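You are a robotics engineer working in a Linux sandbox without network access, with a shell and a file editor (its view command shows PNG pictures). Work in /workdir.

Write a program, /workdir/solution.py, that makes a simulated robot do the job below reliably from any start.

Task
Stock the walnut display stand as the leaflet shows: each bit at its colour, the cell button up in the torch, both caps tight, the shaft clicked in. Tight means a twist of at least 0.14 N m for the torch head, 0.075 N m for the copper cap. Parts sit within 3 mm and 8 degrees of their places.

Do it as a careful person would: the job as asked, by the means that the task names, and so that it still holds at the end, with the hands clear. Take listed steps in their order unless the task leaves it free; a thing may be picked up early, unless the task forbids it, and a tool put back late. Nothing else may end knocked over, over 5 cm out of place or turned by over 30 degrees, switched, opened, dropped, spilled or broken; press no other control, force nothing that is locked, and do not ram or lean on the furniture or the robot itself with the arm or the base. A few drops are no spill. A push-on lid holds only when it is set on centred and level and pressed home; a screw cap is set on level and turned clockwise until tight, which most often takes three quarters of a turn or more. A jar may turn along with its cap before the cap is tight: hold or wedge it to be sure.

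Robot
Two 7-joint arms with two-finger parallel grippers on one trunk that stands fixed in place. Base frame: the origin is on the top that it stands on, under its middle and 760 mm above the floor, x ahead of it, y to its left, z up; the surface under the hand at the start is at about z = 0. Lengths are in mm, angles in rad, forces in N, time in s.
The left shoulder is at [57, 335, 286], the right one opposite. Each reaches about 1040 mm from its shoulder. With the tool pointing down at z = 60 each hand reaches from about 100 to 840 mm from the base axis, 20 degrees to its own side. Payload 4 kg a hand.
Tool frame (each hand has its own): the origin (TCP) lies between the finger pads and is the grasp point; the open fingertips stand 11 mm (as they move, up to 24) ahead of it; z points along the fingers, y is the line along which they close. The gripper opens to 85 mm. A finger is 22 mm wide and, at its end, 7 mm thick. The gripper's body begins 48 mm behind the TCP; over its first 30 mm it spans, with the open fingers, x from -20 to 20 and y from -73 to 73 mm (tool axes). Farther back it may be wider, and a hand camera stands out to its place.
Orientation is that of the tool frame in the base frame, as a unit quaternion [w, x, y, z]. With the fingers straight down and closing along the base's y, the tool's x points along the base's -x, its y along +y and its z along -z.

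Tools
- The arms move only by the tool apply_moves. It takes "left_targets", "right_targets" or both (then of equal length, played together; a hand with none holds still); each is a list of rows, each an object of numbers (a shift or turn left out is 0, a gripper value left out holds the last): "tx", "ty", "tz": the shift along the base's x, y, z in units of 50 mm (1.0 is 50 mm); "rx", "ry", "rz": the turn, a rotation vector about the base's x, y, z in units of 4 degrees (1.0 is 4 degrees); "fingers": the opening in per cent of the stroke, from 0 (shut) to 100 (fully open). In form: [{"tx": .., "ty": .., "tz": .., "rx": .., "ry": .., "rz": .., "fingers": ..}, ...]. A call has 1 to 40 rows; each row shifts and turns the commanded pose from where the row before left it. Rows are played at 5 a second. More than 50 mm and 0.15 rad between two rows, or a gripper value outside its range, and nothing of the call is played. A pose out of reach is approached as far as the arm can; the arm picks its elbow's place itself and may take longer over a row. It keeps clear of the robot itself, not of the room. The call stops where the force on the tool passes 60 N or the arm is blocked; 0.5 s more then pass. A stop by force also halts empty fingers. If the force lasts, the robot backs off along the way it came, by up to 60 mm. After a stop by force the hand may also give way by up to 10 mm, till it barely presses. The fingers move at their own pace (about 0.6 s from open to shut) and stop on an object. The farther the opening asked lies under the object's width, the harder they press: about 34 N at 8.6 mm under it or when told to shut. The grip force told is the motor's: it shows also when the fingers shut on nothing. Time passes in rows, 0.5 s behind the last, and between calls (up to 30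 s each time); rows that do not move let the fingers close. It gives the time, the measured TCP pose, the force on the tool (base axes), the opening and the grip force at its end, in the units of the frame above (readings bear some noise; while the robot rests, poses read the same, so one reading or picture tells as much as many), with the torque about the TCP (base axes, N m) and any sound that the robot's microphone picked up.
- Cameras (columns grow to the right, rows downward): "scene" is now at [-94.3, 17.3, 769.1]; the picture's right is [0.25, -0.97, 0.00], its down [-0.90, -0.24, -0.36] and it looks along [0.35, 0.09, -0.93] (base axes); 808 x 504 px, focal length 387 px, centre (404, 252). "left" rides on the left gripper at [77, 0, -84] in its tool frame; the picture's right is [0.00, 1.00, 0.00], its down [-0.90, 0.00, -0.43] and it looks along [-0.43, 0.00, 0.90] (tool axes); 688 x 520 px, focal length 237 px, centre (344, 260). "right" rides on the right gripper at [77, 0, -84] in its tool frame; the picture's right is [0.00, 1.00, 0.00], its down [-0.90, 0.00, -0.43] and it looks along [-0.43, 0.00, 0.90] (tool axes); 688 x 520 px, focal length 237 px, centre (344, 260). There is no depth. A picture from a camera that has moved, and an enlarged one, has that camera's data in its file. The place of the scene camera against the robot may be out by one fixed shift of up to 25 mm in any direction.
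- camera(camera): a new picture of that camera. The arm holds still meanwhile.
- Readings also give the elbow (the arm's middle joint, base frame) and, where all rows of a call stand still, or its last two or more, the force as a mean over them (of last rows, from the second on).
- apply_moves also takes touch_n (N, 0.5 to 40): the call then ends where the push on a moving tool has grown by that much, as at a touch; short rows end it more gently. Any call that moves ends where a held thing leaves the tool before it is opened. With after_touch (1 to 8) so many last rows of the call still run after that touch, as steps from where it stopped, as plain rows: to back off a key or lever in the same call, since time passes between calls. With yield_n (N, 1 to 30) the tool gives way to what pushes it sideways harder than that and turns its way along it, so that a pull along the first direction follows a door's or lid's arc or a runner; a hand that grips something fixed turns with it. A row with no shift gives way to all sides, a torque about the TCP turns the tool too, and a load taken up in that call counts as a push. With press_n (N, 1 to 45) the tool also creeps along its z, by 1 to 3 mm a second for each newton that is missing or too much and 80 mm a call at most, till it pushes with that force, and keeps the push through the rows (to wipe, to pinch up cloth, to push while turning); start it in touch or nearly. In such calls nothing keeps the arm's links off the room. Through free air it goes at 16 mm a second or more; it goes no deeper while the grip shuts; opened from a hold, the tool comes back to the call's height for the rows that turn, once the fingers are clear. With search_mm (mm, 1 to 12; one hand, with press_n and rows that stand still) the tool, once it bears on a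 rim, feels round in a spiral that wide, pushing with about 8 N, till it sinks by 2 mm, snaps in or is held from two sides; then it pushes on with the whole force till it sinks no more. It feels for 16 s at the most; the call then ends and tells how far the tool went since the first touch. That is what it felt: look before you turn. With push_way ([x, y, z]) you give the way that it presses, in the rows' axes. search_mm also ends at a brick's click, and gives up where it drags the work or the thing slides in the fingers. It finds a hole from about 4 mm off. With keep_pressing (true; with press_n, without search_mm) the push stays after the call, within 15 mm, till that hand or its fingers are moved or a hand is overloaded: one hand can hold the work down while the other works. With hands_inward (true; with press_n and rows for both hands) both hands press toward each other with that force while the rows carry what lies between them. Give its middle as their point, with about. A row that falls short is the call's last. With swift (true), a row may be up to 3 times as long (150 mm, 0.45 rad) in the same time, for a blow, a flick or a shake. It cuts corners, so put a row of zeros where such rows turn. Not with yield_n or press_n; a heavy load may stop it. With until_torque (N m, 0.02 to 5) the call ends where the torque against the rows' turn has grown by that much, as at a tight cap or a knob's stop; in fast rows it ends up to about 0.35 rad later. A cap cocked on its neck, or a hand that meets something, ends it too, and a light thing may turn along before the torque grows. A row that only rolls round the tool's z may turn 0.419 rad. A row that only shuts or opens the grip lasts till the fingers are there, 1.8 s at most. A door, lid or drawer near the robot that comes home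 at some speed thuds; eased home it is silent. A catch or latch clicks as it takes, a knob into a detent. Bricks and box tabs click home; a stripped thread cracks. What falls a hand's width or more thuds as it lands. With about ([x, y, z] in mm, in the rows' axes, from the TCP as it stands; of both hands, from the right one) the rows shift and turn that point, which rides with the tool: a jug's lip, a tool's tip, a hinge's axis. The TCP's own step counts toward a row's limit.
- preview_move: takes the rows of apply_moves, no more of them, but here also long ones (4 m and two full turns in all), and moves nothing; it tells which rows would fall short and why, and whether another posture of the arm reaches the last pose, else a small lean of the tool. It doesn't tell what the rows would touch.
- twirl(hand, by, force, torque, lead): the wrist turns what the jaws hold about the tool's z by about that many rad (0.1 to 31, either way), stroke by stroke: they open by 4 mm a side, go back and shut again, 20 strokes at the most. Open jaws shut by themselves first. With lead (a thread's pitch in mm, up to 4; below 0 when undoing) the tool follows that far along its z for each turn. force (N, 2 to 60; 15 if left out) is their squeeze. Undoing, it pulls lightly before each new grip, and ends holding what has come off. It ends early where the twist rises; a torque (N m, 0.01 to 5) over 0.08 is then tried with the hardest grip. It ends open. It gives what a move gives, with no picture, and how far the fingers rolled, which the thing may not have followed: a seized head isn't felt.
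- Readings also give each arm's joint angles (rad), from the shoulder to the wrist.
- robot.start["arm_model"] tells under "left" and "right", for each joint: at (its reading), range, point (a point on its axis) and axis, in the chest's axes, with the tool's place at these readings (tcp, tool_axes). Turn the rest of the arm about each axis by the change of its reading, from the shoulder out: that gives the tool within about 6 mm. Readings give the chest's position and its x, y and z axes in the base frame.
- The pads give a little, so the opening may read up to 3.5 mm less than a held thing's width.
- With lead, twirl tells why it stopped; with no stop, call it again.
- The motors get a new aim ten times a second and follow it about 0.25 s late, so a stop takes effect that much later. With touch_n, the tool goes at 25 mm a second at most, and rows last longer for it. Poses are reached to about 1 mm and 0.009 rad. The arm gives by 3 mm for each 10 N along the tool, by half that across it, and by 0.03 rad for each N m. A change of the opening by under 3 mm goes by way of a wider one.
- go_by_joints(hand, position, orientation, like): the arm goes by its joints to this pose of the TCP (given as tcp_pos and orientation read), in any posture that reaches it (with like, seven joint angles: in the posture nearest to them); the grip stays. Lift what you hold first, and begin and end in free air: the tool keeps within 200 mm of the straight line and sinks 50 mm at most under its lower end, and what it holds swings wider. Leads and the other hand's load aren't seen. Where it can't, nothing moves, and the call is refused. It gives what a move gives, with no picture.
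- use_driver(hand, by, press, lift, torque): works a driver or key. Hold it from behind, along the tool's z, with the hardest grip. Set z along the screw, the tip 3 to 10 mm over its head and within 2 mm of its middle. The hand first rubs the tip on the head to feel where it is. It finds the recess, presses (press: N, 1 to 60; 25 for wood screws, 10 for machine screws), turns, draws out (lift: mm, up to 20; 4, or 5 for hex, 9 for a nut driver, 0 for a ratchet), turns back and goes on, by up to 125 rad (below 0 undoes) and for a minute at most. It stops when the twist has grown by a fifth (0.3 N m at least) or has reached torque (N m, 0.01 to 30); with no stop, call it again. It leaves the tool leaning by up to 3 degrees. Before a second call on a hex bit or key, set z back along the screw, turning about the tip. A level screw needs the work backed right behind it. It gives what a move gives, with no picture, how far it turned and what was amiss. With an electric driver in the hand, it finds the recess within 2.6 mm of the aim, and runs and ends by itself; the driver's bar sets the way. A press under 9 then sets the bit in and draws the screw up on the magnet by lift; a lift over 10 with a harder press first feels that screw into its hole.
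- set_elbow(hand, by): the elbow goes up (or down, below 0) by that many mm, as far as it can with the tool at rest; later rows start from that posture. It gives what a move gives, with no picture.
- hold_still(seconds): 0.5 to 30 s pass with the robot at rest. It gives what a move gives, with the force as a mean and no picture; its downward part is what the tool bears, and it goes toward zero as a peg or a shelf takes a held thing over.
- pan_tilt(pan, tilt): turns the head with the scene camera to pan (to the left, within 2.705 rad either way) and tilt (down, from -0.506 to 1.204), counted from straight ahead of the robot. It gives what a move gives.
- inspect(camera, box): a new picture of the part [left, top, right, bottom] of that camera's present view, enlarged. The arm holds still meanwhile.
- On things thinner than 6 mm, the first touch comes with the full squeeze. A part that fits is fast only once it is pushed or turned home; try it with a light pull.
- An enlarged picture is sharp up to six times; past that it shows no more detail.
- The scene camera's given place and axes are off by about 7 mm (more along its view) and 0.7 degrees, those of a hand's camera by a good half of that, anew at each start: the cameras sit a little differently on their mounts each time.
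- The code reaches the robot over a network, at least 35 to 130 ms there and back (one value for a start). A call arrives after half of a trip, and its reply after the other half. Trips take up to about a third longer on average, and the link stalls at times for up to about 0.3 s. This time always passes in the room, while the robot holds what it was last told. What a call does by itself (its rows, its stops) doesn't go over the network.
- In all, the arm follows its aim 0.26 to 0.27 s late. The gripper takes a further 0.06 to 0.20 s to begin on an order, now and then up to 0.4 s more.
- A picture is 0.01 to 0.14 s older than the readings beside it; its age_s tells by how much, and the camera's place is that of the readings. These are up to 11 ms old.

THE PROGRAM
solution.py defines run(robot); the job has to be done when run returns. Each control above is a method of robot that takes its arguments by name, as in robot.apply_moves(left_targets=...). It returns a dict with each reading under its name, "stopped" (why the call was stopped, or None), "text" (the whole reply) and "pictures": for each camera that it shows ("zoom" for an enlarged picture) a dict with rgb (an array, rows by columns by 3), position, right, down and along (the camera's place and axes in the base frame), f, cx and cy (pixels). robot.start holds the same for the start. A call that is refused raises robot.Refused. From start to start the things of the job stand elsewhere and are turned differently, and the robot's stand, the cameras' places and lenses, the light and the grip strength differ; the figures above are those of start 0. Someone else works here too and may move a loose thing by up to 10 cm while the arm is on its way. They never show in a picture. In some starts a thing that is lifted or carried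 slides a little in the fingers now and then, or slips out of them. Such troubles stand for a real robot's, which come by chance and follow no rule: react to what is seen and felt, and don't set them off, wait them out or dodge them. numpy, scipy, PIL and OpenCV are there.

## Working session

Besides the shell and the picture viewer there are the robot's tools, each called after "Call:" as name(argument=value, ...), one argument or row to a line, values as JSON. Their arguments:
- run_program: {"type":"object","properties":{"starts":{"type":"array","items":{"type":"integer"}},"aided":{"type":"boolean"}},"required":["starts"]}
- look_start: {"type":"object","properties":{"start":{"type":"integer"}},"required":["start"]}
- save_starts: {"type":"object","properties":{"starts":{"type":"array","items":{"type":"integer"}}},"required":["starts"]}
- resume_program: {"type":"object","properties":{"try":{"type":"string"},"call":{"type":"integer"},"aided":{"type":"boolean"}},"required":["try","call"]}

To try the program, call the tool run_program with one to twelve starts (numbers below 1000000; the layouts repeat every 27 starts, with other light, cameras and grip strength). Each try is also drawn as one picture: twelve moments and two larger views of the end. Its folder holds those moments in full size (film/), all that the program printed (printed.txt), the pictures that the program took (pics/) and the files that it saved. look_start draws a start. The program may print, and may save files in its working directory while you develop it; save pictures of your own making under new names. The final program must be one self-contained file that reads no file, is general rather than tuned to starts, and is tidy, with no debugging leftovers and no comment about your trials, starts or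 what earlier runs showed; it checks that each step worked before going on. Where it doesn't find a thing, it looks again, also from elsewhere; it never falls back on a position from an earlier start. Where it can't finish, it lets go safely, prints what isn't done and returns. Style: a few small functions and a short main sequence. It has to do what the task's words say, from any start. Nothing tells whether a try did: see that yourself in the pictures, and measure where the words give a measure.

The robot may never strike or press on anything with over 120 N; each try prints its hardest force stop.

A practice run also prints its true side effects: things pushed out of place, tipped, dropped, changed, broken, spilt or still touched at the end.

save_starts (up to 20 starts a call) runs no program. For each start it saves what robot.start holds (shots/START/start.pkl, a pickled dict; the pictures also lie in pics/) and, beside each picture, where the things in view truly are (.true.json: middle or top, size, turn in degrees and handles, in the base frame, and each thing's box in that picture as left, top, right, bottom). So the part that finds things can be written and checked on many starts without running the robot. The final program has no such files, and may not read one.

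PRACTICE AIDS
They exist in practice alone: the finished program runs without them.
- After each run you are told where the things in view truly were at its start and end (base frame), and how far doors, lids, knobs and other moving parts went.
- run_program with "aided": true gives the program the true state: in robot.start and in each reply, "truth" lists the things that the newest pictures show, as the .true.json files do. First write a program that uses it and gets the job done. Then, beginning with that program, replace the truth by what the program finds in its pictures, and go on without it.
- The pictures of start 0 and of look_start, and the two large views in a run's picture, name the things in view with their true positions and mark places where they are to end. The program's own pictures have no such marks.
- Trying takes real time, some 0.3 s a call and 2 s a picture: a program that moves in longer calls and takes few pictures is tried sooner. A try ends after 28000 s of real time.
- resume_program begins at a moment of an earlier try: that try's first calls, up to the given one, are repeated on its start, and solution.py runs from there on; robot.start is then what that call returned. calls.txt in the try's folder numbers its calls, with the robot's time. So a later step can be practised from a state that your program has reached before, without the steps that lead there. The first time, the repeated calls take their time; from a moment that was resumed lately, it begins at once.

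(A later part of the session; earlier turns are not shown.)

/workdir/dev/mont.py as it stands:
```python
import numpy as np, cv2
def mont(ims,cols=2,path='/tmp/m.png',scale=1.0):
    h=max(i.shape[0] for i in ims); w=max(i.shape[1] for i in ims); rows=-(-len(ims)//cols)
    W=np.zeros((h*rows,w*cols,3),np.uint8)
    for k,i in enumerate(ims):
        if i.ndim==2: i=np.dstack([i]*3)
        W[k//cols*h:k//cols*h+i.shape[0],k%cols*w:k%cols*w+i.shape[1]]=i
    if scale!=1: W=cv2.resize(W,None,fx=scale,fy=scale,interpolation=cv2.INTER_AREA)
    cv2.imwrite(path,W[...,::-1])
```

```bash
cd /workdir/dev; cat src/a_model.py
```

```text
"""Stocks the walnut display stand in the order that its leaflet shows.

Lengths are in mm. A pose is a 4 x 4 matrix, in the base frame unless said otherwise.
Things are found by fitting models of their edges to the hand cameras' pictures.
"""
import functools
import itertools
from dataclasses import dataclass, field

import cv2
import numpy as np
from scipy.fft import fft2, ifft2
from scipy.linalg import null_space
from scipy.ndimage import gaussian_filter, grey_dilation, grey_opening
from scipy.optimize import least_squares, linear_sum_assignment
from scipy.spatial import ConvexHull
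from scipy.spatial.transform import Rotation

DEG = np.pi / 180
GAP = 9                 # the fingers open this much wider than a part
inv = np.linalg.inv
norm = np.linalg.norm


class Mishap(Exception):
    """A step did not work out."""


# ---------------------------------------------------------------- geometry

def rigid(shift=(0, 0, 0), turn=(0, 0, 0)):
    """The pose with this origin and this rotation vector."""
    matrix = np.eye(4)
    matrix[:3, :3] = cv2.Rodrigues(np.array(turn, float))[0]
    matrix[:3, 3] = shift
    return matrix


def pose(x=0, y=0, z=0, yaw=0, pitch=0):
    """The pose at x, y, z, turned about z and then about its own y by so many degrees."""
    return rigid((x, y, z), (0, 0, yaw * DEG)) @ rigid(turn=(0, pitch * DEG, 0))


def turn_of(matrix):
    return Rotation.from_matrix(matrix[:3, :3]).as_rotvec()


def apply(matrix, points):
    return np.asarray(points, float) @ matrix[:3, :3].T + matrix[:3, 3]


def raised(matrix, by):
    return pose(z=by) @ matrix


def blend(start, end, share):
    """The pose that lies a share of the way from one pose to another."""
    between = rigid(turn=share * turn_of(end @ inv(start))) @ start
    between[:3, 3] = start[:3, 3] + share * (end - start)[:3, 3]
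    return between


def unit(vectors):
    return vectors / np.maximum(norm(vectors, axis=-1, keepdims=True), 1e-9)


def ring(radius, corners=24):
    angles = np.arange(corners) * 2 * np.pi / corners
    return radius * np.c_[np.cos(angles), np.sin(angles)]


def hexagon(flats):
    return ring(flats / np.sqrt(3), 6)


def oblong(length, width):
    return np.array([[1, -1], [1, 1], [-1, 1], [-1, -1]]) * [length / 2, width / 2]


def level(outline, z, x=0, y=0):
    return np.c_[outline + [x, y], np.full(len(outline), z)]


def prism(outline, low, high, top=None):
    """Corners of the convex solid from an outline up to the same or another one."""
    return np.vstack([level(outline, low), level(outline if top is None else top, high)])


# ---------------------------------------------------------------- the things of the job

@dataclass(eq=False)
class Thing:
    """A rigid body; it rides on its parent, or on the table if it has none."""
    name: str
    solids: list = field(default_factory=list)   # convex pieces
    lines: list = field(default_factory=list)    # closed lines on its upper side, or under its foot
    holes: list = field(default_factory=list)    # the same, and darker inside than outside
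    parent: object = None
    local: np.ndarray = None                     # pose on the parent; None while unknown

    @property
    def pose(self):
        return self.local if self.parent is None else self.parent.pose @ self.local

    def put(self, parent, where):
        self.parent, self.local = parent, where if parent is None else inv(parent.pose) @ where


@dataclass(eq=False)
class Part(Thing):
    """A thing to be stocked. Its axis is z, and its foot is at its origin."""
    tray: Thing = None
    nest: tuple = ()          # its place in the tray
    holder: Thing = None
    seat: tuple = ()          # its place on the holder
    depth: float = 0          # how far it is put into the holder
    drop: float = 0           # how much farther it slides in when let go
    faces: int = 24           # ways round in which it can be gripped
    turns: int = 24           # ways round in which it may sit
    holds: tuple = ()         # heights over its origin where the fingertips may end, best first
    offsets: tuple = (0,)     # places along its x where it may be gripped
    colour: tuple = None      # of its first solid: hue and leeway in degrees, least saturation
    clicks: bool = False      # whether it is pressed home till it clicks
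    torque: float = 0         # with which it is screwed tight
    last: np.ndarray = None   # where its middle was when it got lost

    @property
    def corners(self):
        return np.vstack(self.solids)

    @property
    def size(self):
        return np.ptp(self.corners, axis=0)

    @property
    def centre(self):
        return np.array([0, 0, self.corners[:, 2].max() / 2])

    @property
    def middle(self):
        return apply(self.pose, self.centre)

    @property
    def heights(self):
        return apply(self.pose, self.corners)[:, 2]

    def places(self, things):
        """Its seat and its nest, as far as they are on these things: on what, and in which pose on it."""
        return [(on, pose(*at)) for on, at in ((self.holder, self.seat), (self.tray, self.nest)) if on in things]

    def upset(self, up):
        """By how many quarter turns it is tipped over when a direction of its own is up."""
        return round(abs(up[2] - pose(*self.seat)[2, 2]))


@dataclass(eq=False)
class Lens(Thing):
    """A hand's camera, with its true pose in the tool frame.

    The pose that comes with a picture is steady but biased; the tool's reading is true but noisy.
    """
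    gains: np.ndarray = 1.0                      # what makes white look white
    biases: list = field(default_factory=list)
    unbias: np.ndarray = None

    def compare(self, reported, tool):
        eye = tool @ LENS
        self.biases.append([*(reported - eye)[:3, 3], *turn_of(reported @ inv(eye))])
        self.unbias = rigid(*-np.mean(self.biases, axis=0).reshape(2, 3))

    def tool_at(self, reported):
        eye = self.unbias @ reported
        eye[:3, 3] = reported[:3, 3] + self.unbias[:3, 3]
        return eye @ inv(LENS)


def board(name, length, width, height, holes):
    lines = [level(oblong(length, width), height)]
    return Thing(name, [prism(oblong(length, width), 0, height)], lines,
                 [level(outline, height - 0.4, x, y) for outline, x, y in holes])


def make_leaflet():
    """A sheet that leans back from its foot; steps stand in for its bulk."""
    edges = 150 * np.linspace(0, 1, 13) ** 1.3
    steps = [prism(oblong(425, 200 - y) + [0, 99 + y / 2], 0, 1.8 * back) for y, back in itertools.pairwise(edges)]
    sheet = apply(rigid(turn=(61 * DEG, 0, 0)), level(oblong(420, 304), 0, 0, 152))
    return Thing("leaflet", steps, holes=[sheet[::-1]])


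BIT_NESTS = [(x, y) for y in (-22, 16) for x in (-42, 0, 42)]
NEEDLE = 110            # where the red end of the compass's needle points
RAIL_HOLES = [(21 * k - 52.5, 2.5) for k in range(6)]


def make_boards():
    stand = board("stand", 260, 116, 32, [
        (hexagon(25.6), -102, 28), (hexagon(22.6), -50, 28), (hexagon(18.6), 0, 28),
        (ring(6.15), 48, 28), (oblong(17.6, 7.5), 100, 28), (oblong(131.8, 21.8), -54, -27),
        (ring(23), 48, -27), (oblong(34.4, 5.7), 103, -27)])
    beige = board("beige tray", 144, 168, 19, [
        (hexagon(25.4), -50, 56), (ring(9.8), -10, 58), (ring(6.2), 22, 42),
        (oblong(17.4, 7.4), 50, 62), (hexagon(18.3), 46, -4)])
    grey = board("grey tray", 144, 168, 19, [
        (hexagon(22.4), -32, 60), (ring(4.5), 30, 60),
        *[(ring(4.5), x, y) for x, y in BIT_NESTS]])
    return stand, beige, grey


def make_parts(stand, beige, grey):
    """The parts, in the leaflet's order."""
    barrel = Part("torch barrel", [prism(hexagon(24), 0, 63), prism(ring(11.4), 63, 71)],
                  holes=[level(ring(10), 71)],
                  tray=beige, nest=(-50, 56, 5), holder=stand, seat=(-102, 28, 10), depth=22,
                  faces=6, turns=6, holds=(33, 42), colour=(82, 26, 0.28))
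    handle = Part("driver handle", [prism(hexagon(21), 0, 56), prism(ring(9.5), 56, 62, ring(7)),
                                    prism(ring(7), 62, 77)],
                  holes=[level(ring(3.9), 77)],
                  tray=grey, nest=(-32, 60, 5), holder=stand, seat=(-50, 28, 10), depth=22,
                  faces=6, turns=6, holds=(29, 25, 36), colour=(25, 15, 0.42))
    capsule = Part("copper capsule", [prism(hexagon(17), 0, 44), prism(ring(6.3), 44, 51)],
                   holes=[level(ring(4.8), 51)],
                   tray=beige, nest=(46, -4, 5), holder=stand, seat=(0, 28, 10), depth=22,
                   faces=6, turns=6, holds=(25, 29), colour=(20, 15, 0.4))
    cell = Part("cell", [prism(ring(9), 0, 49), prism(ring(9), 49, 57), prism(ring(9), 57, 63.5)],
                [level(ring(5.5), 63.6)],
                tray=beige, nest=(-10, 58, 5), holder=barrel, seat=(0, 0, 5.5), depth=32, drop=33.5,
                holds=(34,), colour=(272, 30, 0.2))
    cap = Part("copper cap", [prism(ring(10), 0, 14), prism(ring(10), 14, 18, ring(7.2))],
               holes=[level(ring(6.8), 0)[::-1]],
               tray=beige, nest=(2, -4, 19), holder=capsule, seat=(0, 0, 48.3), depth=2.7,
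               holds=(3,), colour=(18, 15, 0.35), torque=0.12)
    head = Part("torch head", [prism(ring(15), 0, 25), prism(ring(15), 25, 29.5)],
                [level(ring(12.2), 28.8), level(ring(3.1), 26)], [level(ring(12), 0)[::-1]],
                tray=beige, nest=(-46, 0, 19), holder=barrel, seat=(0, 0, 68.4), depth=2.6,
                holds=(7, 13), torque=0.21)
    shaft = Part("extension shaft", [prism(ring(6), 36, 62), prism(hexagon(6.35), 0.6, 36)],
                 tray=grey, nest=(30, 60, 5), holder=handle, seat=(0, 0, 63.5), depth=13.5,
                 turns=6, holds=(38, 44), clicks=True)
    pen = Part("pen", [prism(ring(5.5), 29, 111), prism(ring(5.5), 2, 29), prism(ring(3), 111, 119)],
               tray=beige, nest=(22, 42, 5), holder=stand, seat=(48, 28, 10), depth=22,
               holds=(66, 80), colour=(182, 25, 0.25))
    bar = Part("pry bar", [prism(oblong(16, 6), 2, 80), prism(oblong(16, 6), 80, 100, oblong(16, 1))],
               tray=beige, nest=(50, 62, 5), holder=stand, seat=(100, 28, 10), depth=22,
               faces=2, turns=1, holds=(46, 60))
    rail = Part("bit rail", [prism(oblong(130, 20), 0, 16)],
                [level(ring(3), 16, x, -6) for x, _ in RAIL_HOLES],
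                [level(ring(4.2), 16, x, y) for x, y in RAIL_HOLES],
                tray=grey, nest=(0, -63, 19), holder=stand, seat=(-54, -27, 26), depth=6,
                faces=2, turns=1, holds=(10,), offsets=(0, -21, 30, 40, 48))
    bit = [prism(hexagon(6.35), 20.5, 35), prism(hexagon(6.35), 0.7, 20.5), prism(ring(3), 35, 50, ring(2))]
    bits = [Part(f"{name} bit", bit, tray=grey, nest=(*nest, 5), holder=rail, seat=(*hole, 3), depth=13,
                 faces=6, holds=(19, 25))
            for name, nest, hole in zip(("red", "orange", "yellow", "green", "blue", "white"),
                                        BIT_NESTS, RAIL_HOLES)]
    compass = Part("compass", [prism(ring(22), 0.7, 17)], [level(ring(18.3), 17)],
                   tray=beige, nest=(-34, -56, 19), holder=stand, seat=(48, -27, 26), depth=6,
                   turns=1, holds=(10,))
    token = Part("token", [prism(ring(17.5), 0, 4)],
                 tray=beige, nest=(37, -60, 23, 90, 90), holder=stand, seat=(103, -29, 40, 90, 90), depth=10,
                 holds=(6, 9), colour=(42, 15, 0.42))
    return [barrel, handle, capsule, cell, cap, head, shaft, pen, bar, rail, *bits, compass, token]


# ---------------------------------------------------------------- the robot's body

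DOWN = np.diag([-1.0, 1, -1, 1])
LENS = pose(77, 0, -84, pitch=-25.6) @ pose(yaw=90)
JOINT_LIMITS = np.array([3.05, 2.2, 3.05, 2.53, 3.05, 2.04, 3.05])
SHOULDER, UPPER_ARM, FOREARM, WRIST = np.array([57, 335, 286]), 420.8, 314.3, 309.5
TRUNK = [prism(oblong(110, 90) + [-60, 0], 0, 900),
         prism(ring(52) + [57, 333], 0, 340), prism(ring(52) + [57, -333], 0, 340)]


def fingertip(opening):
    """How far the fingers reach beyond the TCP."""
    return 24.5 - 13.5 * (max(opening, 0) / 85) ** 2.6


@functools.lru_cache(None)
def hand_solids(opening):
    """The hand as eight-cornered pieces in the tool frame, each with its grain."""
    def slab(x0, x1, y0, y1, z):
        return np.array([[[x, y, z] for y in (y0, y1)] for x in (x0, x1)], float)

    tip, pad, knuckle = fingertip(opening), opening / 2, 61.5 + min(opening, 60) / 9
    finger = [slab(-11, 11, pad, pad + 7.2, tip), slab(-11, 11, pad, pad + 7.2, tip - 6),
              slab(-11, 11, pad, pad + 13, tip - 7), slab(-11, 11, pad, pad + 13, tip - 38),
              slab(-14, 14, pad + 3, pad + 30, tip - 46), slab(-14, 14, 15, knuckle, -62),
              slab(-14, 14, 15, knuckle, -88)]
    pieces = [(np.array(finger[k:k + 2]) * [1, side, 1], 4 if k < 3 else 7)
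              for k in range(len(finger) - 1) for side in (1, -1)]
    for *outline, front, back, grain in [
            (-20, 20, -42, 42, -48, -100, 8), (-38, 38, -38, 38, -100, -170, 9),
            (-54, -30, -16, 16, -82, -120, 8), (40, 102, -14, 14, -82, -116, 8),
            (35, 80, -46, 46, -140, -170, 14), (-48, 48, -48, 48, -170, -360, 24)]:
        pieces.append((np.array([slab(*outline, front), slab(*outline, back)]), grain))
    return pieces


@functools.lru_cache(None)
def hand_points(opening):
    """Points all over the hand's surface, in the tool frame."""
    points = []
    for corners, grain in hand_solids(opening):
        counts = [2 + int(norm(np.diff(corners, axis=k), axis=-1).max() / grain) for k in range(3)]
        shares = [np.linspace([1, 0], [0, 1], count) for count in counts]
        inside = np.zeros(counts, bool)
        inside[1:-1, 1:-1, 1:-1] = True
        points.append(np.einsum("ai,bj,ck,ijkx->abcx", *shares, corners)[~inside])
    return np.vstack(points)


def elbow_for(sign, tool, swivel=0.35):
    """Where the elbow of the left (sign 1) or right arm usually is: up and a little outward."""
    shoulder = SHOULDER * [1, sign, 1]
    reach = apply(tool, [0, 0, -WRIST]) - shoulder
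    along = unit(reach)
    ahead = (UPPER_ARM ** 2 - FOREARM ** 2 + reach @ reach) / (2 * norm(reach))
    up = unit([0, 0, 1] - along[2] * along)
    outward = np.cos(swivel) * up + sign * np.sin(swivel) * np.cross(up, along)
    return shoulder + ahead * along + np.sqrt(max(UPPER_ARM ** 2 - ahead ** 2, 0)) * outward


def posture(sign, tool):
    """The arm's usual joint angles for a pose of the tool."""
    shoulder, elbow, wrist = SHOULDER * [1, sign, 1], elbow_for(sign, tool), apply(tool, [0, 0, -WRIST])
    frame, angles = np.eye(3), []
    for link in (elbow - shoulder, wrist - elbow, tool[:3, 2]):
        x, y, z = frame.T @ link
        angles += [np.arctan2(y, x), np.arctan2(np.hypot(x, y), z)]
        frame = frame @ pose(yaw=angles[-2] / DEG, pitch=angles[-1] / DEG)[:3, :3]
    x, y, _ = frame.T @ tool[:3, 0]
    return np.array([*angles, np.arctan2(-y, -x)]) * [-sign, 1, sign, 1, sign, 1, sign]


def unwound(angles):
    """Takes out of a posture the opposed turns of joints 1 and 3 that come with an upright upper arm."""
    first, second, third, *others = angles
    if second < 0.45 or third < -1.2:
        return np.array([first - third, second * np.cos(third), 0, *others])
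    return angles


def slack(sign, tool):
    """How many rad the arm is from a joint's limit or from a stretched elbow or wrist."""
    angles = posture(sign, tool)
    return min((JOINT_LIMITS - np.abs(angles)).min(), angles[3] - 0.3, angles[5] - 0.2)


# ---------------------------------------------------------------- what is in the way

CELL = 5    # of the map of the table
GROUND = np.stack(np.meshgrid(np.arange(-100, 700, CELL), np.arange(-700, 700, CELL), 0, indexing="ij"), -1)[:, :, 0]


def map_value(chart, points):
    cells = np.round((points - GROUND[0, 0])[:, :2] / CELL).astype(int)
    return chart[tuple(np.clip(cells, 0, np.array(chart.shape) - 1).T)]


def footprints(solids):
    """Each solid as an upright block: centre, heading, half sizes, corner radius and top."""
    blocks = []
    for solid in solids:
        outline = cv2.convexHull(solid[:, :2].astype(np.float32))
        centre, size, heading = cv2.minAreaRect(outline)
        radius = min(size) / 2 if cv2.contourArea(outline) < 0.85 * np.prod(size) else 0
        blocks.append([*centre, heading * DEG, *(np.array(size) / 2 - radius), radius, solid[:, 2].max()])
    return np.reshape(blocks, (-1, 7))


def distances(points, block):
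    """How far points are beside a block and above it."""
    x, y, heading, half_x, half_y, radius, top = block
    dx, dy, dz = (points - [x, y, top]).T
    u = np.abs(dx * np.cos(heading) + dy * np.sin(heading)) - half_x
    v = np.abs(dy * np.cos(heading) - dx * np.sin(heading)) - half_y
    return np.maximum(np.hypot(np.maximum(u, 0), np.maximum(v, 0)) - radius, 0), np.maximum(dz, 0)


def near_by(blocks, points, reach):
    """The blocks that may be within reach of the points."""
    low, high = points.min(0), points.max(0)
    extents = np.hypot(blocks[:, 3:4], blocks[:, 4:5]) + blocks[:, 5:6] + reach
    beside = np.all((low[:2] - extents < blocks[:, :2]) & (blocks[:, :2] < high[:2] + extents), axis=1)
    return blocks[beside & (blocks[:, -1] + reach > low[2])]


class Obstacles:
    """Known solids, and a map of how high the unknown things on the table may be."""

    def __init__(self, solids, clutter):
        self.blocks, self.body, self.clutter = footprints(solids), footprints(TRUNK), clutter

    def crowding(self, tool, opening, horizon=8):
        """0 if the hand has room in a pose, more as it gets tight, and infinite if it would touch."""
        own = hand_points(round(opening))
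        points, berth = apply(raised(tool, 0.7), own), np.where(own[:, 2] > -20, 6, 13)
        gaps = [points[:, 2].min()]
        for block in near_by(self.blocks, points, horizon):
            gaps.append(np.hypot(*distances(points[points[:, 2] < block[-1] + horizon], block)).min())
        for block in near_by(self.body, points, horizon + berth.max()):
            gaps.append(np.min(np.hypot(*distances(points, block)) - berth))
        if min(gaps) < 1.2:
            return np.inf
        buried = np.count_nonzero(map_value(self.clutter, points) > points[:, 2])
        return np.sum(np.maximum(horizon - np.array(gaps), 0) ** 2) / 16 + np.sqrt(buried) / 2

    def headroom(self, points):
        """How far points must rise to be well above everything."""
        rises = [np.max(map_value(grey_dilation(self.clutter, 7), points) + 20 - points[:, 2])]
        for block in self.blocks:
            low = points[points[:, 2] < block[-1] + 15]
            rises.append(block[-1] + 15 - low[distances(low, block)[0] < 20, 2].min(initial=np.inf))
        return max(rises)

    def room(self):
        """A map of the distance to the nearest thing."""
        taken = self.clutter > 0
        for block in [*self.blocks, *self.body]:
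            taken |= distances(GROUND.reshape(-1, 3), block)[0].reshape(taken.shape) == 0
        return CELL * cv2.distanceTransform((~taken).astype(np.uint8), cv2.DIST_L2, 3)
```

```bash
cd /workdir/dev; grep -n "hardest press\|PRINT\|REFUSED\|=====" ../runs/023_start75/log.txt | cut -c1-330 | head -60; cat ../runs/023_start75/printed.txt | head -30
```

```text
65:[ 58  133.2] PRINT Not seen so far: copper capsule
97:[ 91  281.6] ===== torch barrel
117:[108  312.7] ===== driver handle
136:[124  334.7] ===== copper capsule
167:[156  483.9]    r apply 11  [480.3, -265.7, 182.6] F [0.6, 0.0, -0.2] o 48.9 j7 -0.4 the right forearm leant on something, up to 47 N | hardest press of base, trunk or arm so far: 44 N | stops so far: 1 | stopped in row 10 (right hand): the arm was blocked (forearm on something outside)
168:[157  485.8]    r apply 3  [479.3, -266.1, 234.5] F [-1.1, 0.2, -0.8] o 48.9 j7 -0.1 right hand out of reach, approached as far as the arm can: row 2 (row 2: joint 6 at its end (1 is at the shoulder); short by 8.0 mm and 0.0 rad) | hardest press of base, trunk or arm so far: 44 N | stops so far: 1
169:[157  485.8] REFUSED go_by_joints it found no way there; nothing moved
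170:[157  485.8] PRINT copper capsule: the right hand cannot get there
172:[160  517.4]    r apply 4  [471.9, -253.3, 127.8] F [0.6, 0.0, -0.7] o 48.9 j7 -0.2 hardest press of base, trunk or arm so far: 44 N | stops so far: 1
175:[163  519.5]    r apply 6  [471.1, -254.1, 50.9] F [0.1, -1.2, 0.7] o 28.8 j7 -0.2 hardest press of base, trunk or arm so far: 44 N | stops so far: 1
176:[164  521.0]    r apply 5 {'touch_n': 4} [473.2, -252.9, 27.1] F [0.4, 0.1, 0.1] o 28.8 j7 -0.2 hardest press of base, trunk or arm so far: 44 N | stops so far: 1
177:[165  522.0]    r apply 1  [473.3, -253.0, 27.2] F [0.4, 0.0, 0.5] o 20.1 j7 -0.2 hardest press of base, trunk or arm so far: 44 N | stops so far: 1
178:[166  523.2]    r apply 3  [472.6, -254.9, 47.9] F [0.7, -0.7, -1.0] o 20.1 j7 -0.2 hardest press of base, trunk or arm so far: 44 N | stops so far: 1
179:[167  528.7]    r apply 22  [548.1, -390.2, 79.0] F [0.2, 0.1, -0.9] o 20.1 j7 2.2 the right forearm leant on something, up to 67 N | hardest press of base, trunk or arm so far: 67 N | stops so far: 2 | stopped in row 22 (right hand): the arm was blocked (forearm on something outside)
180:[168  530.2]    r apply 5  [546.5, -390.0, 252.0] F [-0.3, -0.3, -0.3] o 20.1 j7 2.0 the right forearm leant on something, up to 7 N | hardest press of base, trunk or arm so far: 67 N | stops so far: 2
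181:[169  532.0]    r go_by 0  [539.8, -384.0, 253.0] F [0.2, 0.6, 0.2] o 20.1 j7 2.2 hardest press of base, trunk or arm so far: 67 N | stops so far: 2
182:[170  533.9]    r apply 5  [552.5, -393.7, 78.1] F [-1.1, 0.8, -0.6] o 20.1 j7 2.4 the right forearm leant on something, up to 63 N | hardest press of base, trunk or arm so far: 67 N | stops so far: 3 | stopped in row 5 (right hand): the arm was blocked (forearm on something outside)
183:[171  539.1]    r apply 22  [471.7, -252.0, 57.6] F [-0.6, -0.1, -0.1] o 20.1 j7 0.0 the right forearm leant on something, up to 12 N | hardest press of base, trunk or arm so far: 67 N | stops so far: 3
186:[173  541.3]    r apply 7 {'touch_n': 5} [472.5, -253.2, 27.7] F [0.2, -0.3, -0.7] o 20.1 j7 0.0 hardest press of base, trunk or arm so far: 67 N | stops so far: 3
187:[174  542.7]    r apply 6 {'touch_n': 5} [472.6, -253.2, 27.2] F [-0.2, 0.3, -0.3] o 20.1 j7 0.0 hardest press of base, trunk or arm so far: 67 N | stops so far: 3 | stopped in row 4 (right hand): TOUCH
189:[175  543.7]    r apply 1  [472.7, -253.2, 26.9] F [-0.1, 0.8, 1.0] o 29.8 j7 0.0 hardest press of base, trunk or arm so far: 67 N | stops so far: 3
190:[176  545.6]    r apply 7  [473.3, -252.2, 127.1] F [-0.8, -0.5, -0.2] o 29.8 j7 -0.0 hardest press of base, trunk or arm so far: 67 N | stops so far: 3
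191:[176  545.6] PRINT copper capsule: the right hand cannot get there
193:[179  576.9]    r apply 2  [472.4, -252.1, 197.0] F [-0.1, -0.7, 0.1] o 29.8 j7 -0.0 hardest press of base, trunk or arm so far: 67 N | stops so far: 3
194:[180  579.6]    r go_by 0  [472.5, -252.6, 196.6] F [-1.2, 0.5, -0.1] o 29.8 j7 -0.4 hardest press of base, trunk or arm so far: 67 N | stops so far: 3
195:[181  581.0]    r apply 4  [484.5, -254.2, 125.0] F [0.2, 1.2, -0.1] o 48.9 j7 -0.5 hardest press of base, trunk or arm so far: 67 N | stops so far: 3
198:[184  583.0]    r apply 5  [484.1, -253.5, 49.1] F [0.1, -0.2, 0.4] o 28.6 j7 -0.5 hardest press of base, trunk or arm so far: 67 N | stops so far: 3
199:[185  584.5]    r apply 5 {'touch_n': 4} [484.5, -253.1, 25.2] F [0.5, 0.1, 0.6] o 28.6 j7 -0.6 hardest press of base, trunk or arm so far: 67 N | stops so far: 3
200:[186  585.7]    r apply 1  [484.7, -253.1, 25.3] F [0.1, -0.4, 1.5] o 19.7 j7 -0.6 hardest press of base, trunk or arm so far: 67 N | stops so far: 3
201:[187  586.9]    r apply 3  [483.6, -252.0, 46.0] F [0.1, -0.1, -0.3] o 19.7 j7 -0.6 hardest press of base, trunk or arm so far: 67 N | stops so far: 3
202:[188  590.7]    r apply 16  [546.5, -375.4, 56.3] F [-0.7, -0.4, -0.9] o 19.7 j7 -1.1 hardest press of base, trunk or arm so far: 67 N | stops so far: 3
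205:[190  592.9]    r apply 7 {'touch_n': 5} [546.8, -376.5, 27.6] F [0.5, -0.6, -1.1] o 19.7 j7 -1.1 hardest press of base, trunk or arm so far: 67 N | stops so far: 3
206:[191  594.7]    r apply 7 {'touch_n': 5} [547.2, -377.0, 25.3] F [-0.3, 0.7, 0.7] o 19.7 j7 -1.1 hardest press of base, trunk or arm so far: 67 N | stops so far: 3 | stopped in row 6 (right hand): TOUCH
208:[192  595.7]    r apply 1  [547.2, -377.0, 25.2] F [-0.7, 0.1, 0.0] o 29.5 j7 -1.1 hardest press of base, trunk or arm so far: 67 N | stops so far: 3
209:[193  597.6]    r apply 7  [547.8, -377.0, 124.0] F [0.3, -1.4, 0.0] o 29.5 j7 -1.1 hardest press of base, trunk or arm so far: 67 N | stops so far: 3
212:[197  601.0]    r apply 8  [554.1, -390.1, 124.5] F [-0.1, -0.6, -0.1] o 48.6 j7 -0.7 hardest press of base, trunk or arm so far: 67 N | stops so far: 3
215:[200  602.9]    r apply 5  [553.9, -389.2, 48.6] F [-0.3, 0.1, 0.2] o 28.5 j7 -0.7 hardest press of base, trunk or arm so far: 67 N | stops so far: 3
216:[201  604.0]    r apply 5 {'touch_n': 4} [554.8, -388.2, 44.5] F [-0.2, -0.4, -0.4] o 28.5 j7 -0.7 hardest press of base, trunk or arm so far: 67 N | stops so far: 3 | stopped in row 3 (right hand): TOUCH
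217:[202  605.0]    r apply 1  [554.9, -388.2, 44.6] F [-0.2, -0.2, 0.9] o 32.4 j7 -0.7 hardest press of base, trunk or arm so far: 67 N | stops so far: 3
218:[203  606.7]    r apply 6  [554.1, -387.9, 126.3] F [0.7, -0.2, 0.2] o 33.0 j7 -0.7 hardest press of base, trunk or arm so far: 67 N | stops so far: 3
219:[203  606.7] PRINT copper capsule: the copper capsule was missed by the fingers
221:[204  613.9]    r apply 32  [337.9, -188.8, 389.5] F [0.4, 0.1, 0.5] o 85.2 j7 2.1 hardest press of base, trunk or arm so far: 67 N | stops so far: 3
222:[205  614.8]    l apply 2  [287.7, 522.3, 391.1] F [-0.4, 0.7, -0.1] o 29.8 j7 1.2 hardest press of base, trunk or arm so far: 67 N | stops so far: 3
223:[206  621.4]    l go_by 0  [340.3, 190.4, 390.0] F [-1.6, 0.5, -0.5] o 29.8 j7 2.4 hardest press of base, trunk or arm so far: 67 N | stops so far: 3
224:[209  623.7]    r apply 7  [447.2, -398.9, 388.7] F [-0.4, 0.0, -0.3] o 85.2 j7 2.6 hardest press of base, trunk or arm so far: 67 N | stops so far: 3
225:[210  626.5]    l apply 7  [450.8, 399.0, 391.3] F [-0.3, -0.3, 0.0] o 85.3 j7 2.8 hardest press of base, trunk or arm so far: 67 N | stops so far: 3
226:[213  630.8]    r go_by 0  [210.0, -329.7, 390.6] F [-0.1, -1.0, -0.3] o 85.2 j7 2.8 hardest press of base, trunk or arm so far: 67 N | stops so far: 3
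227:[214  632.7]    l apply 7  [208.4, 334.9, 392.1] F [-0.5, 0.0, 0.0] o 85.3 j7 2.4 hardest press of base, trunk or arm so far: 67 N | stops so far: 3
233:[217  643.4]    l go_by 0  [209.8, 330.0, 390.4] F [0.0, -0.3, -0.1] o 85.3 j7 2.8 hardest press of base, trunk or arm so far: 67 N | stops so far: 3
234:[219  646.4]    r apply 7  [449.8, -400.8, 389.6] F [-0.9, 0.1, -0.4] o 85.2 j7 2.9 hardest press of base, trunk or arm so far: 67 N | stops so far: 3
235:[220  649.4]    l apply 7  [448.9, 400.9, 391.5] F [0.8, -0.4, -0.1] o 85.3 j7 2.9 hardest press of base, trunk or arm so far: 67 N | stops so far: 3
236:[223  652.3]    r apply 7  [341.3, -189.9, 389.5] F [0.0, -1.1, 0.3] o 85.2 j7 2.5 hardest press of base, trunk or arm so far: 67 N | stops so far: 3
237:[224  655.1]    l apply 7  [339.6, 191.5, 390.2] F [0.4, 0.7, 0.3] o 85.3 j7 2.5 hardest press of base, trunk or arm so far: 67 N | stops so far: 3
241:[228  669.3]    l apply 19  [290.5, 522.0, 329.4] F [-0.3, 0.6, 1.0] o 85.3 j7 1.0 hardest press of base, trunk or arm so far: 67 N | stops so far: 3
243:[231  672.4]    r apply 12  [554.4, -391.2, 124.0] F [-0.4, -0.5, -0.1] o 49.3 j7 2.2 hardest press of base, trunk or arm so far: 67 N | stops so far: 3
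246:[234  674.5]    r apply 5  [556.0, -390.5, 54.6] F [0.1, 0.0, -0.3] o 29.0 j7 2.2 hardest press of base, trunk or arm so far: 67 N | stops so far: 3
247:[235  676.2]    r apply 6 {'touch_n': 4} [555.5, -389.8, 27.9] F [-0.1, -0.4, 0.1] o 29.0 j7 2.3 hardest press of base, trunk or arm so far: 67 N | stops so far: 3
248:[236  677.2]    r apply 1  [555.4, -389.8, 28.6] F [-0.4, 0.0, 1.6] o 19.7 j7 2.3 hardest press of base, trunk or arm so far: 67 N | stops so far: 3
249:[237  678.5]    r apply 3  [556.2, -389.9, 48.8] F [0.1, 0.0, -1.3] o 19.7 j7 2.2 hardest press of base, trunk or arm so far: 67 N | stops so far: 3
250:[238  685.1]    r apply 27  [225.3, 33.7, 120.1] F [0.8, -0.4, -1.2] o 19.7 j7 -0.8 hardest press of base, trunk or arm so far: 67 N | stops so far: 3
133s Not seen so far: copper capsule
486s copper capsule: the right hand cannot get there
546s copper capsule: the right hand cannot get there
607s copper capsule: the copper capsule was missed by the fingers
Refused('row 1 steps farther than a row can; nothing moved')
```

```bash
cd /workdir/dev; sed -E 's/ \| hardest press.*stops so far: [0-9]+//; s/ hardest press.*stops so far: [0-9]+//' ../runs/023_start75/log.txt | sed -n '136,220p' | cut -c1-260 | grep -v "preview"; ls ../runs/023_start75 ../runs/023_start75/film
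```

```text
[124  334.7] ===== copper capsule
[126  334.7] plan_move copper capsule right cost 43.4 pick(124.7,-266.9,27.0 z>-170 t138.0 r-180) put(491.0,-255.0,27.0 z>180 t138.0 r180) span 19.6 to None drop 0 57.3s
[127  368.4]    r apply 15  [124.7, -267.1, 125.1] F [0.6, 0.2, -0.1] o 48.9 j7 2.3 
[129  399.4]    r apply 22  [124.0, -265.6, 177.3] F [-0.2, 0.5, -0.4] o 48.9 j7 2.4 right hand out of reach, approached as far as the arm can: row 2 (row 2: the arm would meet the robot's body; short by 5.0 mm and 0.0 rad)
[130  402.1]    r apply 7  [124.7, -265.5, 238.4] F [0.6, -0.4, -0.5] o 48.9 j7 2.9 right hand out of reach, approached as far as the arm can: row 2 (row 2: the arm would meet the robot's body; short by 9.0 mm and 0.0 rad)
[131  408.4]    r go_by 0  [290.3, -519.8, 420.1] F [-0.2, 0.6, 0.0] o 48.9 j7 1.0 
[132  409.5]    r apply 3  [289.7, -521.0, 329.8] F [0.6, 0.6, 0.2] o 48.9 j7 0.9 
[134  409.5] plan_move copper capsule left cost 46.0 pick(124.7,-266.9,27.0 z>-170 t138.0 r-180) put(449.0,-255.0,27.0 z>-0 t138.0 r180) span 19.6 to None drop 0 61.0s
[135  414.8]    l apply 23  [125.6, -268.8, 122.5] F [0.3, -0.2, -0.8] o 48.1 j7 1.5 
[137  414.8] support ['copper capsule'] 0.24 0.0s
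[137  414.8] refit copper capsule 0.76 (129.1,-265.4,8.5 z>-170 t90.0 r-150) 0.2s
[138  416.7]    l apply 5  [124.7, -265.7, 49.6] F [0.7, 0.4, -1.2] o 28.3 j7 1.5 
[139  418.3]    l apply 5 {'touch_n': 4} [124.9, -265.9, 26.5] F [0.3, -0.4, -0.6] o 28.3 j7 1.5 
[140  419.6]    l apply 1  [124.8, -266.0, 27.6] F [0.0, 0.8, 1.0] o 19.6 j7 1.5 
[141  420.8]    l apply 3  [125.3, -265.4, 47.1] F [0.6, 0.4, -0.7] o 19.6 j7 1.5 
[142  422.8]    l apply 6  [126.6, -265.6, 273.5] F [-0.5, 0.6, -0.9] o 19.6 j7 1.4 
[143  425.6]    l go_by 0  [125.2, -265.7, 274.6] F [-0.1, -0.2, -0.2] o 19.6 j7 1.7 
[144  431.9]    l apply 27  [450.0, -256.5, 61.6] F [0.0, 0.0, -0.2] o 19.6 j7 -1.3 
[145  431.9] fit_load copper capsule 0.74 moved [ 0.15 -0.06  0.27] [ 0.06 -0.13  0.05] 0.1s
[145  431.9] take_aim (448.4,-255.0,26.8 z>-0 t137.9 r180) 0.1s
[146  433.8]    l apply 6 {'touch_n': 5} [450.0, -254.4, 31.2] F [0.3, 0.2, -0.1] o 19.6 j7 -1.3 
[147  435.8]    l apply 7 {'touch_n': 5} [449.4, -254.8, 27.5] F [-0.2, 0.6, 0.4] o 19.6 j7 -1.4 stopped in row 7 (left hand): TOUCH
[147  435.8] insert copper capsule True off [0.95 0.23 0.73] depth 0 0.0s
[148  436.9]    l apply 1  [449.3, -253.8, 27.4] F [0.2, 0.1, -0.4] o 29.8 j7 -1.4 
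[149  438.9]    l apply 7  [450.2, -253.9, 126.6] F [0.0, 0.5, 0.3] o 29.8 j7 -1.3 
[150  438.9] refit copper capsule 0.73 (445.5,-253.9,8.5 z>0 t90.0 r-150) 0.2s
[151  470.9]    l apply 7  [449.3, -254.4, 371.9] F [0.2, -0.6, -1.1] o 29.8 j7 -1.1 
[152  474.7]    l go_by 0  [450.2, -253.8, 372.7] F [-0.9, 0.3, 0.9] o 29.8 j7 -1.4 
[153  479.6]    l apply 21  [287.6, 520.7, 331.1] F [-0.3, 0.5, 0.1] o 29.8 j7 1.2 
[155  479.6] plan_move copper capsule right cost 22.0 pick(499.4,-253.8,26.6 z>-180 t135.0 r0) put(223.9,33.0,63.9 z>141 t135.0 r180) span 19.6 to stand drop 0 65.1s
[156  483.9]    r apply 11  [480.3, -265.7, 182.6] F [0.6, 0.0, -0.2] o 48.9 j7 -0.4 the right forearm leant on something, up to 47 N | stopped in row 10 (right hand): the arm was blocked (forearm on something outside)
[157  485.8]    r apply 3  [479.3, -266.1, 234.5] F [-1.1, 0.2, -0.8] o 48.9 j7 -0.1 right hand out of reach, approached as far as the arm can: row 2 (row 2: joint 6 at its end (1 is at the shoulder); short by 8.0 mm and 0.0 rad)
[157  485.8] REFUSED go_by_joints it found no way there; nothing moved
[157  485.8] PRINT copper capsule: the right hand cannot get there
[159  485.8] plan_move copper capsule right cost 25.1 pick(471.3,-253.8,28.3 z>-180 t155.0 r0) put(540.0,-384.8,25.8 z>90 t115.0 r180) span 19.6 to None drop 0 65.5s
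[160  517.4]    r apply 4  [471.9, -253.3, 127.8] F [0.6, 0.0, -0.7] o 48.9 j7 -0.2
[162  517.4] support ['copper capsule'] 0.56 0.0s
[162  517.4] refit copper capsule 0.58 (446.1,-254.0,8.5 z>0 t90.0 r-150) 0.2s
[163  519.5]    r apply 6  [471.1, -254.1, 50.9] F [0.1, -1.2, 0.7] o 28.8 j7 -0.2
[164  521.0]    r apply 5 {'touch_n': 4} [473.2, -252.9, 27.1] F [0.4, 0.1, 0.1] o 28.8 j7 -0.2
[165  522.0]    r apply 1  [473.3, -253.0, 27.2] F [0.4, 0.0, 0.5] o 20.1 j7 -0.2
[166  523.2]    r apply 3  [472.6, -254.9, 47.9] F [0.7, -0.7, -1.0] o 20.1 j7 -0.2
[167  528.7]    r apply 22  [548.1, -390.2, 79.0] F [0.2, 0.1, -0.9] o 20.1 j7 2.2 the right forearm leant on something, up to 67 N | stopped in row 22 (right hand): the arm was blocked (forearm on something outside)
[168  530.2]    r apply 5  [546.5, -390.0, 252.0] F [-0.3, -0.3, -0.3] o 20.1 j7 2.0 the right forearm leant on something, up to 7 N
[169  532.0]    r go_by 0  [539.8, -384.0, 253.0] F [0.2, 0.6, 0.2] o 20.1 j7 2.2
[170  533.9]    r apply 5  [552.5, -393.7, 78.1] F [-1.1, 0.8, -0.6] o 20.1 j7 2.4 the right forearm leant on something, up to 63 N | stopped in row 5 (right hand): the arm was blocked (forearm on something outside)
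[171  539.1]    r apply 22  [471.7, -252.0, 57.6] F [-0.6, -0.1, -0.1] o 20.1 j7 0.0 the right forearm leant on something, up to 12 N
[172  539.1] fit_load copper capsule 0.54 moved [-0.41  0.25 -0.22] [ 0.04  0.34 -0.02] 0.2s
[172  539.1] take_aim (473.2,-253.6,26.9 z>-180 t154.7 r0) 0.3s
[173  541.3]    r apply 7 {'touch_n': 5} [472.5, -253.2, 27.7] F [0.2, -0.3, -0.7] o 20.1 j7 0.0
[174  542.7]    r apply 6 {'touch_n': 5} [472.6, -253.2, 27.2] F [-0.2, 0.3, -0.3] o 20.1 j7 0.0 | stopped in row 4 (right hand): TOUCH
[174  542.7] insert copper capsule True off [-0.6   0.43  0.29] depth 0 0.0s
[175  543.7]    r apply 1  [472.7, -253.2, 26.9] F [-0.1, 0.8, 1.0] o 29.8 j7 0.0
[176  545.6]    r apply 7  [473.3, -252.2, 127.1] F [-0.8, -0.5, -0.2] o 29.8 j7 -0.0
[176  545.6] PRINT copper capsule: the right hand cannot get there
[178  545.6] plan_move copper capsule right cost 25.4 pick(484.4,-253.9,25.9 y-179.9 t180.0) put(546.4,-376.0,25.9 y120.0 t180.0) span 19.6 to None drop 0 64.9s
[179  576.9]    r apply 2  [472.4, -252.1, 197.0] F [-0.1, -0.7, 0.1] o 29.8 j7 -0.0
[180  579.6]    r go_by 0  [472.5, -252.6, 196.6] F [-1.2, 0.5, -0.1] o 29.8 j7 -0.4
[181  581.0]    r apply 4  [484.5, -254.2, 125.0] F [0.2, 1.2, -0.1] o 48.9 j7 -0.5
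[183  581.0] support ['copper capsule'] 0.25 0.0s
[183  581.0] refit copper capsule 0.62 (445.5,-253.2,8.5 z>-0 t90.0 r-150) 0.2s
[184  583.0]    r apply 5  [484.1, -253.5, 49.1] F [0.1, -0.2, 0.4] o 28.6 j7 -0.5
[185  584.5]    r apply 5 {'touch_n': 4} [484.5, -253.1, 25.2] F [0.5, 0.1, 0.6] o 28.6 j7 -0.6
[186  585.7]    r apply 1  [484.7, -253.1, 25.3] F [0.1, -0.4, 1.5] o 19.7 j7 -0.6
[187  586.9]    r apply 3  [483.6, -252.0, 46.0] F [0.1, -0.1, -0.3] o 19.7 j7 -0.6
[188  590.7]    r apply 16  [546.5, -375.4, 56.3] F [-0.7, -0.4, -0.9] o 19.7 j7 -1.1
[189  590.7] fit_load copper capsule 0.54 moved [-0.35  0.29  0.1 ] [-0.07  0.35 -0.  ] 0.1s
[189  590.7] take_aim (547.1,-376.7,25.3 y120.0 t179.6) 0.1s
[190  592.9]    r apply 7 {'touch_n': 5} [546.8, -376.5, 27.6] F [0.5, -0.6, -1.1] o 19.7 j7 -1.1
[191  594.7]    r apply 7 {'touch_n': 5} [547.2, -377.0, 25.3] F [-0.3, 0.7, 0.7] o 19.7 j7 -1.1 | stopped in row 6 (right hand): TOUCH
[191  594.7] insert copper capsule True off [ 0.11 -0.26  0.04] depth 0 0.0s
[192  595.7]    r apply 1  [547.2, -377.0, 25.2] F [-0.7, 0.1, 0.0] o 29.5 j7 -1.1
[193  597.6]    r apply 7  [547.8, -377.0, 124.0] F [0.3, -1.4, 0.0] o 29.5 j7 -1.1
[194  597.6] refit copper capsule 0.62 (527.2,-342.6,8.5 z>-60 t90.0 r-150) 0.2s
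[196  597.6] plan_move copper capsule right cost 15.5 pick(554.3,-389.2,26.6 z>120 t135.0 r0) put(223.9,33.0,63.9 z>141 t135.0 r180) span 19.6 to stand drop 0 0.7s
[197  601.0]    r apply 8  [554.1, -390.1, 124.5] F [-0.1, -0.6, -0.1] o 48.6 j7 -0.7
[199  601.0] support ['copper capsule'] 0.56 0.0s
[199  601.0] refit copper capsule 0.59 (527.1,-342.8,8.5 z>-60 t90.0 r-150) 0.2s
[200  602.9]    r apply 5  [553.9, -389.2, 48.6] F [-0.3, 0.1, 0.2] o 28.5 j7 -0.7
[201  604.0]    r apply 5 {'touch_n': 4} [554.8, -388.2, 44.5] F [-0.2, -0.4, -0.4] o 28.5 j7 -0.7 | stopped in row 3 (right hand): TOUCH
[202  605.0]    r apply 1  [554.9, -388.2, 44.6] F [-0.2, -0.2, 0.9] o 32.4 j7 -0.7
[203  606.7]    r apply 6  [554.1, -387.9, 126.3] F [0.7, -0.2, 0.2] o 33.0 j7 -0.7
[203  606.7] PRINT copper capsule: the copper capsule was missed by the fingers
[203  606.7] --- survey copper capsule
../runs/023_start75:
calls.txt
film
film.png
log.txt
pics
printed.txt
rec.pkl
snap
solution.py

../runs/023_start75/film:
00_0s.png
01_32s.png
02_64s.png
03_127s.png
04_194s.png
05_273s.png
06_399s.png
07_544s.png
08_679s.png
09_883s.png
10_1146s.png
11_1346s.png
```

View /workdir/runs/023_start75/film/07_544s.png

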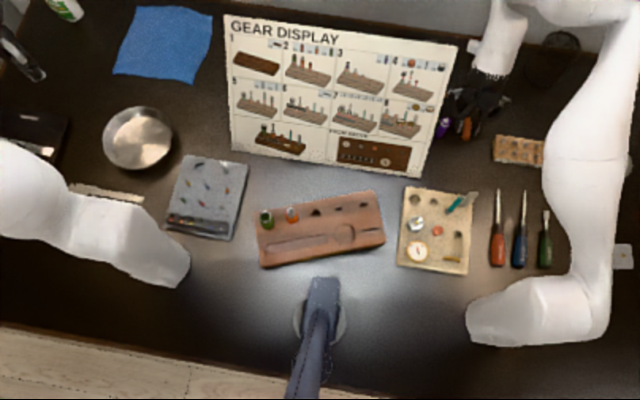

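```bash
cd /workdir/dev; cat rec.py | head -120; grep -n "leaflet" ../runs/023_start75/log.txt | head -5
```

```text
# offline access to a run's record
import pickle,sys,time
exec(open('/workdir/solution.py').read())
from mont import mont
print=_print; _CFG.clear()
class R: pass
def load(run):
    out=[]; f=open(f'/workdir/runs/{run}/rec.pkl','rb')
    while True:
        try: out.append(pickle.load(f))
        except EOFError: break
    return [o for o in out if not isinstance(o[2],str)]
def bench_of(rec):
    r=R(); r.start=rec[0][2]; return Bench(r)
def view_of(rec,n,b):
    name,kw,rep=rec[n]; side=kw['camera']; hand=next(h for h in b.hands if h.side==side)
    k=n-1
    while k>0 and not (rec[k][0] not in('inspect','preview_move') and (rec[k][1].get('hand')==side or side+'_targets' in rec[k][1])): k-=1
    hand.reply=rec[k][2]; pic=dict(rep['pictures']['zoom']); pic['rgb']=cv2.imdecode(pic['rgb'],1)
    hand.lens.compare(reported_pose(pic),hand.measured); v=View(pic,hand.lens,hand.opening); hand.pose=v.tool; v.raw=pic['rgb']; return v
def pics(rec): return [n for n,r in enumerate(rec) if r[0]=='inspect']
def snap(run,n):
    r=R(); return _load(f'/workdir/runs/{run}/snap/{n}.pkl',r)[0]
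def draw(v,things,others=(),k=1):
    im=cv2.resize(v.raw,None,fx=k,fy=k,interpolation=cv2.INTER_CUBIC)
    for t in things:
        p,_,h=visible_edges(v,t,list(others))
        for (x,y),hh in zip(v.project(apply(t.pose,p)),h): cv2.circle(im,(int(((x+.5)*k-.5)*16),int(((y+.5)*k-.5)*16)),10,(0,255,255) if hh else (255,0,255),-1,cv2.LINE_AA,4)
    return im
def crop(v,p,o=(),S=400,span=None,also=()):
    x,y=v.project(p.middle); s=v.focal/norm(v.eye[:3,3]-p.middle); k=S/(s*(span or max(p.length*.9,50)))
    return cv2.warpAffine(draw(v,[p,*also],o,k=k),np.float32([[1,0,S/2-x*k],[0,1,S/2-y*k]]),(S,S))
def held(run):
    """(part name, view, nominal part) for the first put-hover picture of every part in a run"""
    import re
    rec=load(run); log=open(f'/workdir/runs/{run}/log.txt').read().split('\n'); sn=sorted(int(f[:-4]) for f in _os.listdir(f'/workdir/runs/{run}/snap')); out=[]; seen=set()
    for l in log:
        m=re.match(r'\[ *(\d+) .*fit_load ([a-z ]+) \d',l)
        if m and m[2] not in seen:
            seen.add(m[2]); n=int(m[1]); b=snap(run,max(s for s in sn if s<n)); p=next(q for q in b.parts if q.name==m[2])
            new=next(q for q in make_parts(b.stand,*b.trays) if q.name==p.name); p.solids,p.lines,p.holes=new.solids,new.lines,new.holes
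            v=view_of(rec,n,b); h=next(h for h in b.hands if h.side==rec[n][1]['camera'])
            g=max(k for k in range(n) if rec[k][0]=='apply_moves' and [r.get('fingers') for r in rec[k][1].get(h.side+'_targets',[])]==[0])
            i=max(k for k in range(g) if rec[k][0]=='inspect'); vi=view_of(rec,i,b); car=p.parent or p; sight(b,vi,car)
            h.reply=rec[g][2]; loc=inv(h.measured)@p.pose; loc[1,3]=0; h.pose=v.tool; p.parent,p.local=h,loc
            out.append((p,v,b))
    return out
def snaps(run): return sorted(int(f[:-4]) for f in _os.listdir(f'/workdir/runs/{run}/snap') if f.endswith('.pkl'))
class Stop(BaseException): pass
class Fake:
    """gives the recorded replies in turn; state(n, fn) hooks can look at the bench"""
    class Refused(Exception): pass
    def __init__(s,rec,n,stop): s.rec,s.n,s.stop=rec,n,stop; s.start=rec[0][2]
    def __getattr__(s,name):
        def f(**kw):
            if s.n>=s.stop: raise Stop()
            if name=='preview_move' and s.rec[s.n+1][0]!=name: return {'text':''}
            while s.rec[s.n+1][0]=='preview_move' and name!='preview_move': s.n+=1
            moves=('apply_moves','go_by_joints','twirl')
            if name=='inspect':
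                while s.rec[s.n+1][0]!='inspect':
                    s.n+=1; a,k,r=s.rec[s.n]
                    for h in _S['bench'].hands if a in moves else ():
                        if k.get('hand')==h.side or h.side+'_targets' in k: h.reply=r; h.aim=h.pose=h.measured
            if name in moves and s.rec[s.n+1][0]=='inspect': return next(r for a,_,r in s.rec[s.n::-1] if a in moves)
            s.n+=1; a,_,r=s.rec[s.n]; _S['n']=s.n
            r=dict(r); r['pictures']={k:{**v,'rgb':cv2.imdecode(v['rgb'],1)} for k,v in r['pictures'].items()}
            tr=r.get('truth') or {}
            for t in (tr.get('things',[]) if isinstance(tr,dict) else tr): _S['truth'][t['name']]=t
            return r
        return f
_vi=View.__init__
def _vinit(s,picture,*a): _vi(s,picture,*a); s.raw=np.asarray(picture['rgb'])
View.__init__=_vinit
def replay(run,n,stop,log=False):
    rec=load(run); fake=Fake(rec,n,stop); b,k=_load(f'/workdir/runs/{run}/snap/{n}.pkl',fake)
    _S['log']=sys.stdout if log else None; _S['bench']=b
    try:
        for p in b.parts[k:]: stock(b,p)
    except Stop: pass
    _S['log']=None
    return b
def after(name,fn):
    f=globals()[name]
    def g(*a,**k): r=f(*a,**k); fn(r,*a,**k); return r
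    globals()[name]=g
48:[ 40   70.9] find_board leaflet 0.44 (334.3,47.6,0.0 y-89.4 t0.0) 1.2s
77:[ 72  198.9] slide leaflet 0.40 (334.7,47.5,0.0 y-89.5 t0.0) 0.2s
231:[216  632.7] slide leaflet 0.53 (334.3,47.6,0.0 y-89.4 t0.0) 0.1s
```

```bash
cd /workdir/dev; ls ../shots | head -40 | tr '\n' ' '; ls ../runs/023_start75/pics | head; python3 - <<'E'
import cv2,glob,numpy as np
ims=[cv2.imread(glob.glob(f'/workdir/shots/{s}/pics/*scene*.png')[0]) for s in (0,5,16,21)]
ims=[np.clip(255*(i/255)**0.6,0,255).astype('uint8') for i in ims]
cv2.imwrite('/tmp/o.png',np.vstack([np.hstack(ims[:2]),np.hstack(ims[2:])]))
E
```

```text
0 1 10 11 12 13 14 15 16 17 18 19 2 20 21 22 23 24 25 26 3 4 5 6 7 8 9 000_left.json
000_left.png
000_right.json
000_right.png
000_scene.json
000_scene.png
003_zoom.json
003_zoom.png
004_zoom.json
004_zoom.png
```

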